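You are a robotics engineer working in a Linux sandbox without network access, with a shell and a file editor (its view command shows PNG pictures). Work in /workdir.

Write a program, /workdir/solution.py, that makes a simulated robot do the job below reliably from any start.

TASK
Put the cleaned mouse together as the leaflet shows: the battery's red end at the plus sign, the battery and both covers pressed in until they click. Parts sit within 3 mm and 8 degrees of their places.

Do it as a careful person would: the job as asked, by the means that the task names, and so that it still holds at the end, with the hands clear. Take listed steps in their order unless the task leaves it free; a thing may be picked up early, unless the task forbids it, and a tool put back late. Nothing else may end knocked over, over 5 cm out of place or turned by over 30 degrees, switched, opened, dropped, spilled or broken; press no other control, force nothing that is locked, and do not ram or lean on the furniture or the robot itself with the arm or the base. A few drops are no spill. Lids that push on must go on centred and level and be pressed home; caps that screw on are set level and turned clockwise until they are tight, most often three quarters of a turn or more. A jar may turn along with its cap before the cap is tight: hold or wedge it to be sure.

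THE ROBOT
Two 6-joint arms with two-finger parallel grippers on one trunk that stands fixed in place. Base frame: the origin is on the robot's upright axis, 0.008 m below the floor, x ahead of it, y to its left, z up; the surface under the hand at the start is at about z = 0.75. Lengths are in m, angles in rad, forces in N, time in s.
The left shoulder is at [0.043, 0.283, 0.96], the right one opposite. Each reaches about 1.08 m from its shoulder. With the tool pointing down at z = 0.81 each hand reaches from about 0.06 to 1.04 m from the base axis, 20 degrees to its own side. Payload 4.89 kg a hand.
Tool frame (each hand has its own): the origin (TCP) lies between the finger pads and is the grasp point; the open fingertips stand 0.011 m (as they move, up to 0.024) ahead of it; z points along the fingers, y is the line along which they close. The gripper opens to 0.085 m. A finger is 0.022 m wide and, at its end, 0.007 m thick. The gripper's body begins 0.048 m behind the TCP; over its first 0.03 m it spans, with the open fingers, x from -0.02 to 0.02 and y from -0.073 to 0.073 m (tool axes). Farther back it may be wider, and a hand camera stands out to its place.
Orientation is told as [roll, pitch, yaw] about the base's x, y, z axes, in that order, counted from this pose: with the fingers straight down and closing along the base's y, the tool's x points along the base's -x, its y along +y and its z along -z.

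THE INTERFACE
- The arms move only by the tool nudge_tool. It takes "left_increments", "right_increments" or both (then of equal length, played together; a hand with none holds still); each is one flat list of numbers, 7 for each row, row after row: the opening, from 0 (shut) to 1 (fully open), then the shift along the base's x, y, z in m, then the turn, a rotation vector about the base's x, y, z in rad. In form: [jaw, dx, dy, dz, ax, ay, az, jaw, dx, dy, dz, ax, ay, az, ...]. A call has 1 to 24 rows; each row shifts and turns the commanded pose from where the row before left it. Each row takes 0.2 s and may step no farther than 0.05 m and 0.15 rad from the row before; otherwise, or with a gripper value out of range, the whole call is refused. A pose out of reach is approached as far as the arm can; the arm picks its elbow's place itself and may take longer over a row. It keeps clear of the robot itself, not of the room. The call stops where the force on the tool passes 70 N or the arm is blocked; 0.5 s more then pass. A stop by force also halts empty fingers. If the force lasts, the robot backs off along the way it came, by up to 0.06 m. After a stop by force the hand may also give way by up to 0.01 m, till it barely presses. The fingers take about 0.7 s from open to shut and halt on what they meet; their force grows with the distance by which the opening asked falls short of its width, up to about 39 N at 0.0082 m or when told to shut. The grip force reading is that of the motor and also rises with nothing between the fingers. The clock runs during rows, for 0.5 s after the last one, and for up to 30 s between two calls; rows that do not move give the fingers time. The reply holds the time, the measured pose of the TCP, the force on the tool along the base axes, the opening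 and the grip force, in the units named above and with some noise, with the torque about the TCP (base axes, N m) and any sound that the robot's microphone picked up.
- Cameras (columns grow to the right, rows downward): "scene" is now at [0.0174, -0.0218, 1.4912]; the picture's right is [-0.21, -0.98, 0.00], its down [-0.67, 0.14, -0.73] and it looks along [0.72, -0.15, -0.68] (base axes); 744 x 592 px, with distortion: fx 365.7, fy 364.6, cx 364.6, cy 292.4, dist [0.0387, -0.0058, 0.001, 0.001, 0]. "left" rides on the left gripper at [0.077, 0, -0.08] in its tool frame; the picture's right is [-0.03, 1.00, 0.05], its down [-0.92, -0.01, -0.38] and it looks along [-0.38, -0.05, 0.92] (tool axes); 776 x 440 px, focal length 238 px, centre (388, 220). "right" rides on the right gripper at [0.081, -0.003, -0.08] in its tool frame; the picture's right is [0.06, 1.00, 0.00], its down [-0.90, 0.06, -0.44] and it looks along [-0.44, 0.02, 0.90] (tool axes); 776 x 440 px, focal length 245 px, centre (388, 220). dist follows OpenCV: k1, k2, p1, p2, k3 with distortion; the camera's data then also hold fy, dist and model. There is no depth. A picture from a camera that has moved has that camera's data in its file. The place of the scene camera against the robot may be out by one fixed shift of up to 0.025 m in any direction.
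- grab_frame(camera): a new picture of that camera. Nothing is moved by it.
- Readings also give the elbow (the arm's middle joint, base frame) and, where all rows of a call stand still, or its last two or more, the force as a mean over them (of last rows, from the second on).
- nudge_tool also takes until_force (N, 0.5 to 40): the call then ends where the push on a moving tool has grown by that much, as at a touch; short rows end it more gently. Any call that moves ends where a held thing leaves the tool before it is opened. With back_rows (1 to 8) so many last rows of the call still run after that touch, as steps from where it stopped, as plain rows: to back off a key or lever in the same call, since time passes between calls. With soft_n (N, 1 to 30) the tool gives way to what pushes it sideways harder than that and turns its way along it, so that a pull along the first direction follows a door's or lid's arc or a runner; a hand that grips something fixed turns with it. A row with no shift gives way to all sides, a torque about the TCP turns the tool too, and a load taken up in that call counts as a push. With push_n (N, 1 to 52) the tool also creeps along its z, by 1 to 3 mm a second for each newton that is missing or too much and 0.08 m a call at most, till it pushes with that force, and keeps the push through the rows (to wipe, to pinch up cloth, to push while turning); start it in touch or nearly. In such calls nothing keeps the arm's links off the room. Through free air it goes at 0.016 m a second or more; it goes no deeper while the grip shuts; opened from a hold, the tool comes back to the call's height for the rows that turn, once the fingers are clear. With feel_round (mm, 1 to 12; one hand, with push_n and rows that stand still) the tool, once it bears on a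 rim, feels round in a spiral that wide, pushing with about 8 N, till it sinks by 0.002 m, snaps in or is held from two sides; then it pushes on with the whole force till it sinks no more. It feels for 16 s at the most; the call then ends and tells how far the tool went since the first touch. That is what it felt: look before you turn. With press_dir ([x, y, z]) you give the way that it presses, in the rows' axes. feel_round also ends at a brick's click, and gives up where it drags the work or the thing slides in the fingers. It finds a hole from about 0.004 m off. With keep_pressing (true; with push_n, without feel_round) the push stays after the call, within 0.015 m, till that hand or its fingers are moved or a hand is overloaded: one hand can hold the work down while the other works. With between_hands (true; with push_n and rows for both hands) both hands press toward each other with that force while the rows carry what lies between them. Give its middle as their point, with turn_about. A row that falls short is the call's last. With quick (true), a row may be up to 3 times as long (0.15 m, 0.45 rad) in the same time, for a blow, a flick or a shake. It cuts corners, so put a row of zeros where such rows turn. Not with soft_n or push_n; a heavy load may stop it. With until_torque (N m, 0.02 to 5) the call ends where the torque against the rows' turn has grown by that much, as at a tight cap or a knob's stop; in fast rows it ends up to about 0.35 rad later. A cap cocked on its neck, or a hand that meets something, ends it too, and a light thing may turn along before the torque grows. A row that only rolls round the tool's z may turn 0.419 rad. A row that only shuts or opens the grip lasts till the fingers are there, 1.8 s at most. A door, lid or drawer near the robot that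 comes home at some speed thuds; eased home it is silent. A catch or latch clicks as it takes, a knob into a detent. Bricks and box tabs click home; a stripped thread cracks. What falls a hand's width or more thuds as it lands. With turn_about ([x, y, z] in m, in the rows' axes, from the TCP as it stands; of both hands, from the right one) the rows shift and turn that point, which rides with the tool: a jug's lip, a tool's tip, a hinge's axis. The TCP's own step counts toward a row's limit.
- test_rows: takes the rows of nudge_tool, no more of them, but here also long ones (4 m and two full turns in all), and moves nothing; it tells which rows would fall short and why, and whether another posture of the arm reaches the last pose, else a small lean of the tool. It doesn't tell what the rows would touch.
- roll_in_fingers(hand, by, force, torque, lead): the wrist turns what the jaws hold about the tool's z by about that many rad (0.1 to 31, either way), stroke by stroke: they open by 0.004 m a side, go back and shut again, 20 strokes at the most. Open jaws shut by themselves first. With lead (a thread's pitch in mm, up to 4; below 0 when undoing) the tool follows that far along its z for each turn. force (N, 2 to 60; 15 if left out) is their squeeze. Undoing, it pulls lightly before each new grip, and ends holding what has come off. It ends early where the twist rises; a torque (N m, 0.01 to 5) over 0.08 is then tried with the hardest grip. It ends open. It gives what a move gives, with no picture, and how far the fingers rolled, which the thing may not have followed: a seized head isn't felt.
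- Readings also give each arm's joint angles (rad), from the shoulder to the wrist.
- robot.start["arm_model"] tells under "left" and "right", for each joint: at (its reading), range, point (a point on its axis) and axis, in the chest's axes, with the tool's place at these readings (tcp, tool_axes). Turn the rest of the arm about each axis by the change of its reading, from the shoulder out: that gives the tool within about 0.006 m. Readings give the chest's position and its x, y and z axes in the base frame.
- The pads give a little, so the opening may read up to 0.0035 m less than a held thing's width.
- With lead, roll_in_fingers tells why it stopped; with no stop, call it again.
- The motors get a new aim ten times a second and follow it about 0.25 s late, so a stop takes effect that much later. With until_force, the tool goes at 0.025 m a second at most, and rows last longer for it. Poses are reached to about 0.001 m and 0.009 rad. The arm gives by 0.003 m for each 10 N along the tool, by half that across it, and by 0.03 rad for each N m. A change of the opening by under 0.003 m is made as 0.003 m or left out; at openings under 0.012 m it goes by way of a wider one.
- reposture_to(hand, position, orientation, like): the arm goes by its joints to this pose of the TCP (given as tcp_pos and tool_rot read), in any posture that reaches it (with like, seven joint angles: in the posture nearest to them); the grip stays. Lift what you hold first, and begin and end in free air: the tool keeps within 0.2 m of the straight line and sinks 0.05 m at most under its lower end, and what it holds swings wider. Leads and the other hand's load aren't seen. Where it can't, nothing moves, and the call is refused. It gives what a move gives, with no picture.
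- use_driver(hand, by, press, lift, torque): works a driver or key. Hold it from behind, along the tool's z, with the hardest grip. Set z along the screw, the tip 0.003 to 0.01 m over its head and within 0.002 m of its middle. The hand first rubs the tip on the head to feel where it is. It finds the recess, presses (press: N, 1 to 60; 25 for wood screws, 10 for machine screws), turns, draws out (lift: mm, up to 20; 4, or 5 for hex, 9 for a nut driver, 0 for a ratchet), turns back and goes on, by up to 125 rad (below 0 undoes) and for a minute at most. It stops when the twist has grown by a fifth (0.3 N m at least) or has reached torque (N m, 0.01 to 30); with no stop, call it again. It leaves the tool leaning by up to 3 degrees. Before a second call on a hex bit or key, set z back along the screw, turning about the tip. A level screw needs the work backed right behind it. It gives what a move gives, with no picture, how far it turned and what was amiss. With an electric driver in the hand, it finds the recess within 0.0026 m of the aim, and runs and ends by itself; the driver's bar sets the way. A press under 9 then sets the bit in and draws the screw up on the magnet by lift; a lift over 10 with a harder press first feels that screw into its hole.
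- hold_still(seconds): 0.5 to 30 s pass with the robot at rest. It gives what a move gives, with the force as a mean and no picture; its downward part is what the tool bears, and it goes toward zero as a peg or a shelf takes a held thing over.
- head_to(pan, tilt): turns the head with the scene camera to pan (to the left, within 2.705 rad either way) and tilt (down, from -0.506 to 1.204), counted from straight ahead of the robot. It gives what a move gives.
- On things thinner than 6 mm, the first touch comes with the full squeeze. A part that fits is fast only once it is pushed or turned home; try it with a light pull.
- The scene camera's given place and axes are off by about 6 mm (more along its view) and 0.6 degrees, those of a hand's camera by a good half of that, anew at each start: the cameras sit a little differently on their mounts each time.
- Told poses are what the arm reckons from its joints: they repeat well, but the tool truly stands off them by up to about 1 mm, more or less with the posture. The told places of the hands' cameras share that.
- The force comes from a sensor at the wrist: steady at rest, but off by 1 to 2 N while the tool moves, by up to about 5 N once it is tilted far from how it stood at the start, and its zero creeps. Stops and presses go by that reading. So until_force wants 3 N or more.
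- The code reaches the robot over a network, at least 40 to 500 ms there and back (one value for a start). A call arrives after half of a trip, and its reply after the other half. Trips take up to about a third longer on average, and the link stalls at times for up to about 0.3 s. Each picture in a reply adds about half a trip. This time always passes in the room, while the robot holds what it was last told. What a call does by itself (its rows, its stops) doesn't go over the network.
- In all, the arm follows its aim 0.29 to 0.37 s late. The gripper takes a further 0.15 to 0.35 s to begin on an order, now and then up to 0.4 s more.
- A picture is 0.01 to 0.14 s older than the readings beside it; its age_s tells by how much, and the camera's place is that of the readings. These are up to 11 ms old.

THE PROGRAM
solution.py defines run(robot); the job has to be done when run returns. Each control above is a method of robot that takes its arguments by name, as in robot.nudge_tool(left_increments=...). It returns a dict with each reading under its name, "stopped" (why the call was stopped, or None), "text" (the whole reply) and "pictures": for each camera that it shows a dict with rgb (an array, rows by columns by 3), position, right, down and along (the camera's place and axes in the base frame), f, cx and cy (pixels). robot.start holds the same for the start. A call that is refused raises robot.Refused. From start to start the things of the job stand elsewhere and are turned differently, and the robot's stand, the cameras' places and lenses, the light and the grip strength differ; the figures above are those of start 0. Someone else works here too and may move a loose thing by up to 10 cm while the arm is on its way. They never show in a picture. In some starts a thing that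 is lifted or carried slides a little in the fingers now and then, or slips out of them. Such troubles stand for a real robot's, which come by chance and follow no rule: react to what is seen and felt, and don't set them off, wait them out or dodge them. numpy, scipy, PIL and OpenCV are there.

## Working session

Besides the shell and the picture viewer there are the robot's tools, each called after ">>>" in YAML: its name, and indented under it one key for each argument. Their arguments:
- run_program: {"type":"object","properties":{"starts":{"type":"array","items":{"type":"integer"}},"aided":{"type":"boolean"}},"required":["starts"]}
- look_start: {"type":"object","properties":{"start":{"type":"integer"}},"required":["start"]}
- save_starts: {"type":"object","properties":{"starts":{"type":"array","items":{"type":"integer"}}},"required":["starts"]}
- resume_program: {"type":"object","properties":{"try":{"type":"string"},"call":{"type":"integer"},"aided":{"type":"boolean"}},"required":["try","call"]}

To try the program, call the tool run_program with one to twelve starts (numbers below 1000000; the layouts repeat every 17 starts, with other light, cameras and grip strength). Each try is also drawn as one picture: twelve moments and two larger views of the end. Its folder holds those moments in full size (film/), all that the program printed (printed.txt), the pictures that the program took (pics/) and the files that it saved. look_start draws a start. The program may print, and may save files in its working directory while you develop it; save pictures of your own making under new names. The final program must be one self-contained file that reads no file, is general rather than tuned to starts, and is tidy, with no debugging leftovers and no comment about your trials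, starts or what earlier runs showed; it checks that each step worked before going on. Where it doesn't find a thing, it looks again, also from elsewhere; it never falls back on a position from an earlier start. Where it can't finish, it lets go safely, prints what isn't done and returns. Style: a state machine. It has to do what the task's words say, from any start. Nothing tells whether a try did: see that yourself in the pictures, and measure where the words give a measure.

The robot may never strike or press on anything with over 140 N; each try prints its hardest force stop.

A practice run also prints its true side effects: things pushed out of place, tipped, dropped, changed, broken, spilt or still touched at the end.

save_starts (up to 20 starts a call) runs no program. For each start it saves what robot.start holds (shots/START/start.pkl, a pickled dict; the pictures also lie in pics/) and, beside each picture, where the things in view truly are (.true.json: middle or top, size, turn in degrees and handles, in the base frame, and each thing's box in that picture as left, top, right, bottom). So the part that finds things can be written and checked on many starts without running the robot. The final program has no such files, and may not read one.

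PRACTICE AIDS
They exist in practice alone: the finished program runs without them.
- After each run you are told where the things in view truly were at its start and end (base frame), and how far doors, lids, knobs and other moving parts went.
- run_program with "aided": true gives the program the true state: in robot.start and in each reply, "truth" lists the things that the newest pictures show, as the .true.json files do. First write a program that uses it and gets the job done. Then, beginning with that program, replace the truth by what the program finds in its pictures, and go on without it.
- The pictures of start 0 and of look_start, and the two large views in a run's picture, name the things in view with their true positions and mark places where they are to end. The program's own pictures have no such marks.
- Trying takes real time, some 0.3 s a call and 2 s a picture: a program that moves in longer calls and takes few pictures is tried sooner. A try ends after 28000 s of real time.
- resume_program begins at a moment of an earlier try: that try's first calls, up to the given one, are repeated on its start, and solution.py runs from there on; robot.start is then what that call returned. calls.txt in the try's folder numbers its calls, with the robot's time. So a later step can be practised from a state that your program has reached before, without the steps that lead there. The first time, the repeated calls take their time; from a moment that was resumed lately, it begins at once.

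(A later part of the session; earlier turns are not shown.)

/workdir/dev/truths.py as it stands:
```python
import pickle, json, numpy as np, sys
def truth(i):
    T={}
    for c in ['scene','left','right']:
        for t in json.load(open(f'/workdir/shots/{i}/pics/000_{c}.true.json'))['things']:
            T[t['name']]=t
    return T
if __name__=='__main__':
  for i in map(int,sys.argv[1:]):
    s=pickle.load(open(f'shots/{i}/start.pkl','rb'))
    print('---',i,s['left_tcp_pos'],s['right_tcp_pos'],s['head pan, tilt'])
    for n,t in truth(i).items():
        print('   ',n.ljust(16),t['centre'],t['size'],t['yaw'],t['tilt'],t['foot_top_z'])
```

>>> run_program:
  starts: [7]
  aided: true

```text
start 7: the program ran to its end; ended at 694 s after 483 calls; force stops 0; side effects: none; picture: runs/004_start7/film.png
truly, at the start (base frame, m): mouse base middle [0.746, -0.079, 0.747], turned 147.0 degrees; circuit board middle [0.693, 0.216, 0.768], turned 109.0 degrees; scroll wheel middle [0.77, 0.028, 0.751], turned -67.0 degrees; mouse receiver middle [0.743, 0.094, 0.75], turned 167.0 degrees; mouse battery middle [0.916, 0.114, 0.747], turned -24.0 degrees; button cover middle [0.908, -0.309, 0.754], turned 57.0 degrees; palm cover middle [0.818, -0.205, 0.754], turned -90.0 degrees; parts rest middle [0.656, 0.252, 0.748], turned -98.0 degrees
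truly, at the end (base frame, m): mouse base middle [0.746, -0.079, 0.747], turned 147.0 degrees; circuit board middle [0.693, 0.216, 0.768], turned 109.0 degrees; scroll wheel middle [0.77, 0.028, 0.751], turned -67.0 degrees; mouse receiver middle [0.743, 0.094, 0.75], turned 167.0 degrees; mouse battery middle [0.916, 0.114, 0.747], turned -24.0 degrees; button cover middle [0.908, -0.309, 0.754], turned 57.0 degrees; palm cover middle [0.818, -0.205, 0.754], turned -90.0 degrees; parts rest middle [0.656, 0.252, 0.748], turned -98.0 degrees; leaflet middle [1.119, 0.054, 0.875], turned -76.0 degrees
```

```bash
cd /workdir && df -h . | tail -1 && free -g && cat > dev/sheet.py <<'EOF'
import pickle, numpy as np, cv2, sys
def virt(pic,c,half,size=380):
    """upright virtual view centred on c"""
    Rc=np.c_[pic['right'],pic['down'],pic['along']]; p=pic['position']
    z=c-p; d=np.linalg.norm(z); z/=d
    x=-pic['right']; x=np.cross(z,[0,0,1.0]) if abs(z[2])<0.99 else x
    x=x-z*(x@z); x/=np.linalg.norm(x); y=np.cross(z,x)
    f=size/2*d/half
    Kv=np.array([[f,0,size/2],[0,f,size/2],[0,0,1]]); K=np.array([[pic['f'],0,pic['cx']],[0,pic['f'],pic['cy']],[0,0,1]])
    H=K@Rc.T@np.c_[x,y,z]@np.linalg.inv(Kv)
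    return cv2.warpPerspective(pic['rgb'],H,(size,size),flags=cv2.WARP_INVERSE_MAP|cv2.INTER_CUBIC)
def grid(ims,n):
    ims=list(ims)
    while len(ims)%n: ims.append(ims[0]*0)
    return np.vstack([np.hstack(ims[i:i+n]) for i in range(0,len(ims),n)])
def save(name,im): cv2.imwrite('/workdir/view/'+name+'.png',im[...,::-1] if im.ndim==3 else im)
def gamma(im,g): return (255*(im/255.)**g).astype(np.uint8)
EOF
python3 -c "
import sys; sys.path.insert(0,'dev')
from sheet import *
from collections import Counter
L=pickle.load(open('runs/004_start7/log.pkl','rb'))
print(Counter((l[0],l[1]) for l in L))
from truths import truth
T=truth(7)
n='mouse base'
ims=[gamma(virt(l[3]['pictures'][l[1]],np.array(T[n]['centre']),0.07,500),0.6) for l in L if l[0]==n and l[1]=='left']
save('a',grid(ims[::2][:12],3))
"
```

```text
/dev/vda        252G  1.9G   80G   3% /
               total        used        free      shared  buff/cache   available
Mem:               3           0           3           0           0           3
Swap:              0           0           0
Counter({('circuit board', 'left'): 34, ('mouse base', 'right'): 33, ('mouse receiver', 'left'): 31, ('mouse base', 'left'): 30, ('scroll wheel', 'left'): 30, ('palm cover', 'right'): 30, ('button cover', 'right'): 29, ('mouse battery', 'left'): 19})
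```

View /workdir/view/a.png

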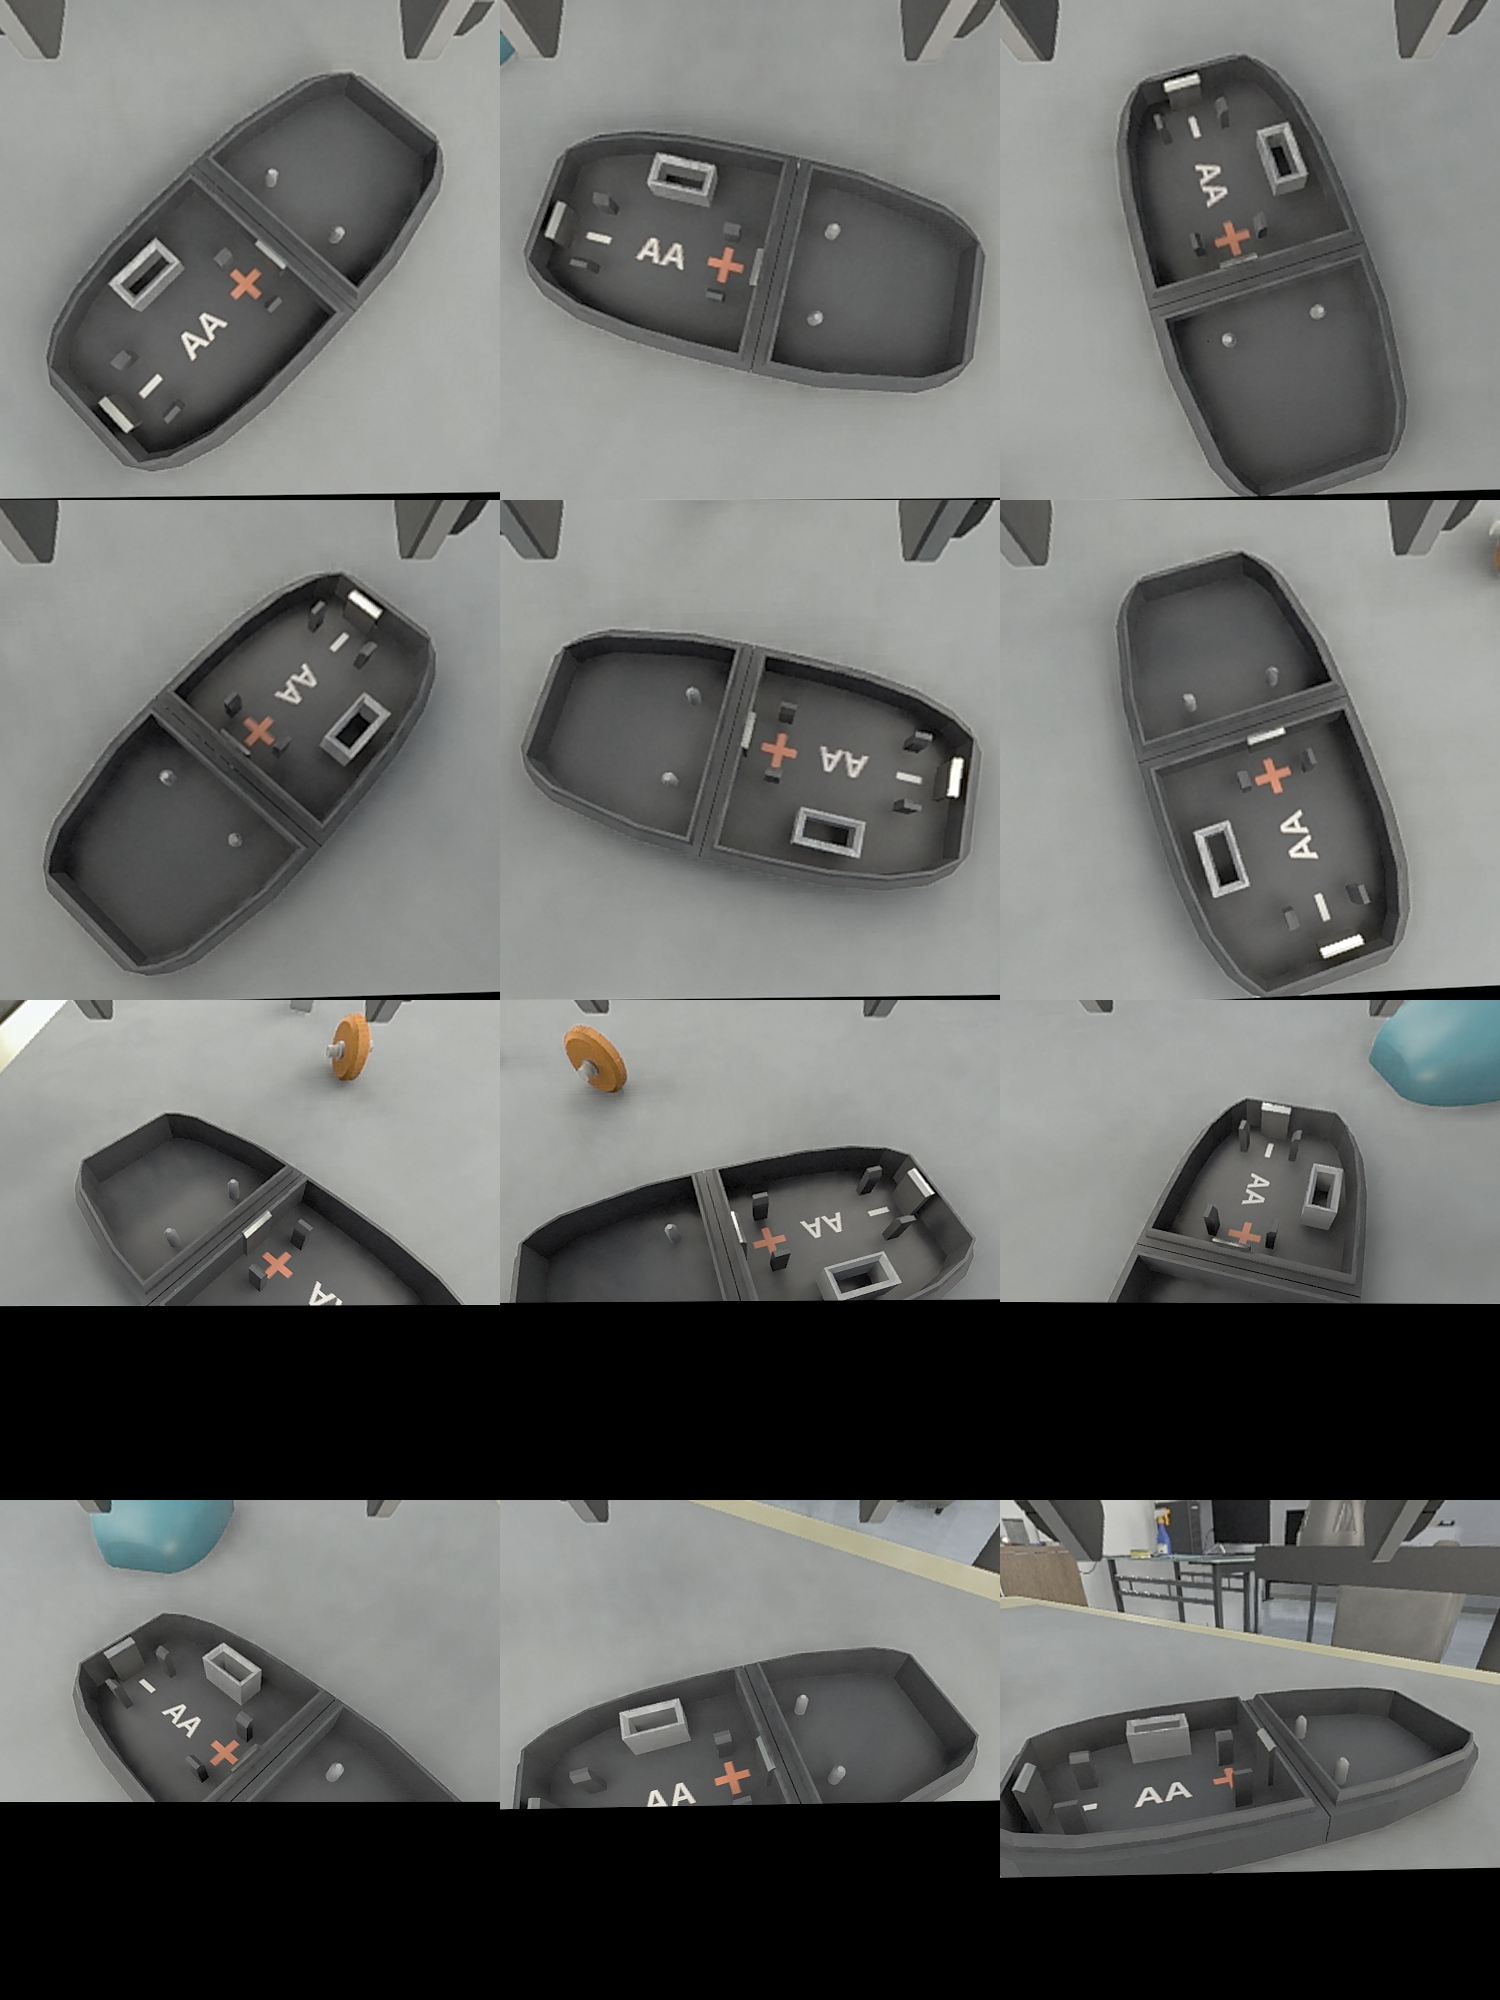

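```bash
cd /workdir && python3 -c "
import sys; sys.path.insert(0,'dev')
from sheet import *
L=pickle.load(open('runs/004_start7/log.pkl','rb'))
from truths import truth
T=truth(7)
for n,half,f in [('circuit board',0.03,'a'),('scroll wheel',0.018,'b'),('mouse receiver',0.018,'c'),('mouse battery',0.034,'d'),('palm cover',0.05,'e'),('button cover',0.045,'f')]:
    ims=[gamma(virt(l[3]['pictures'][l[1]],np.array(T[n]['centre']),half,380),0.7) for l in L if l[0]==n]
    idx=np.linspace(0,len(ims)-1,16).round().astype(int)
    save(f,grid([ims[i] for i in idx],4))
"
```

```text
(no output)
```

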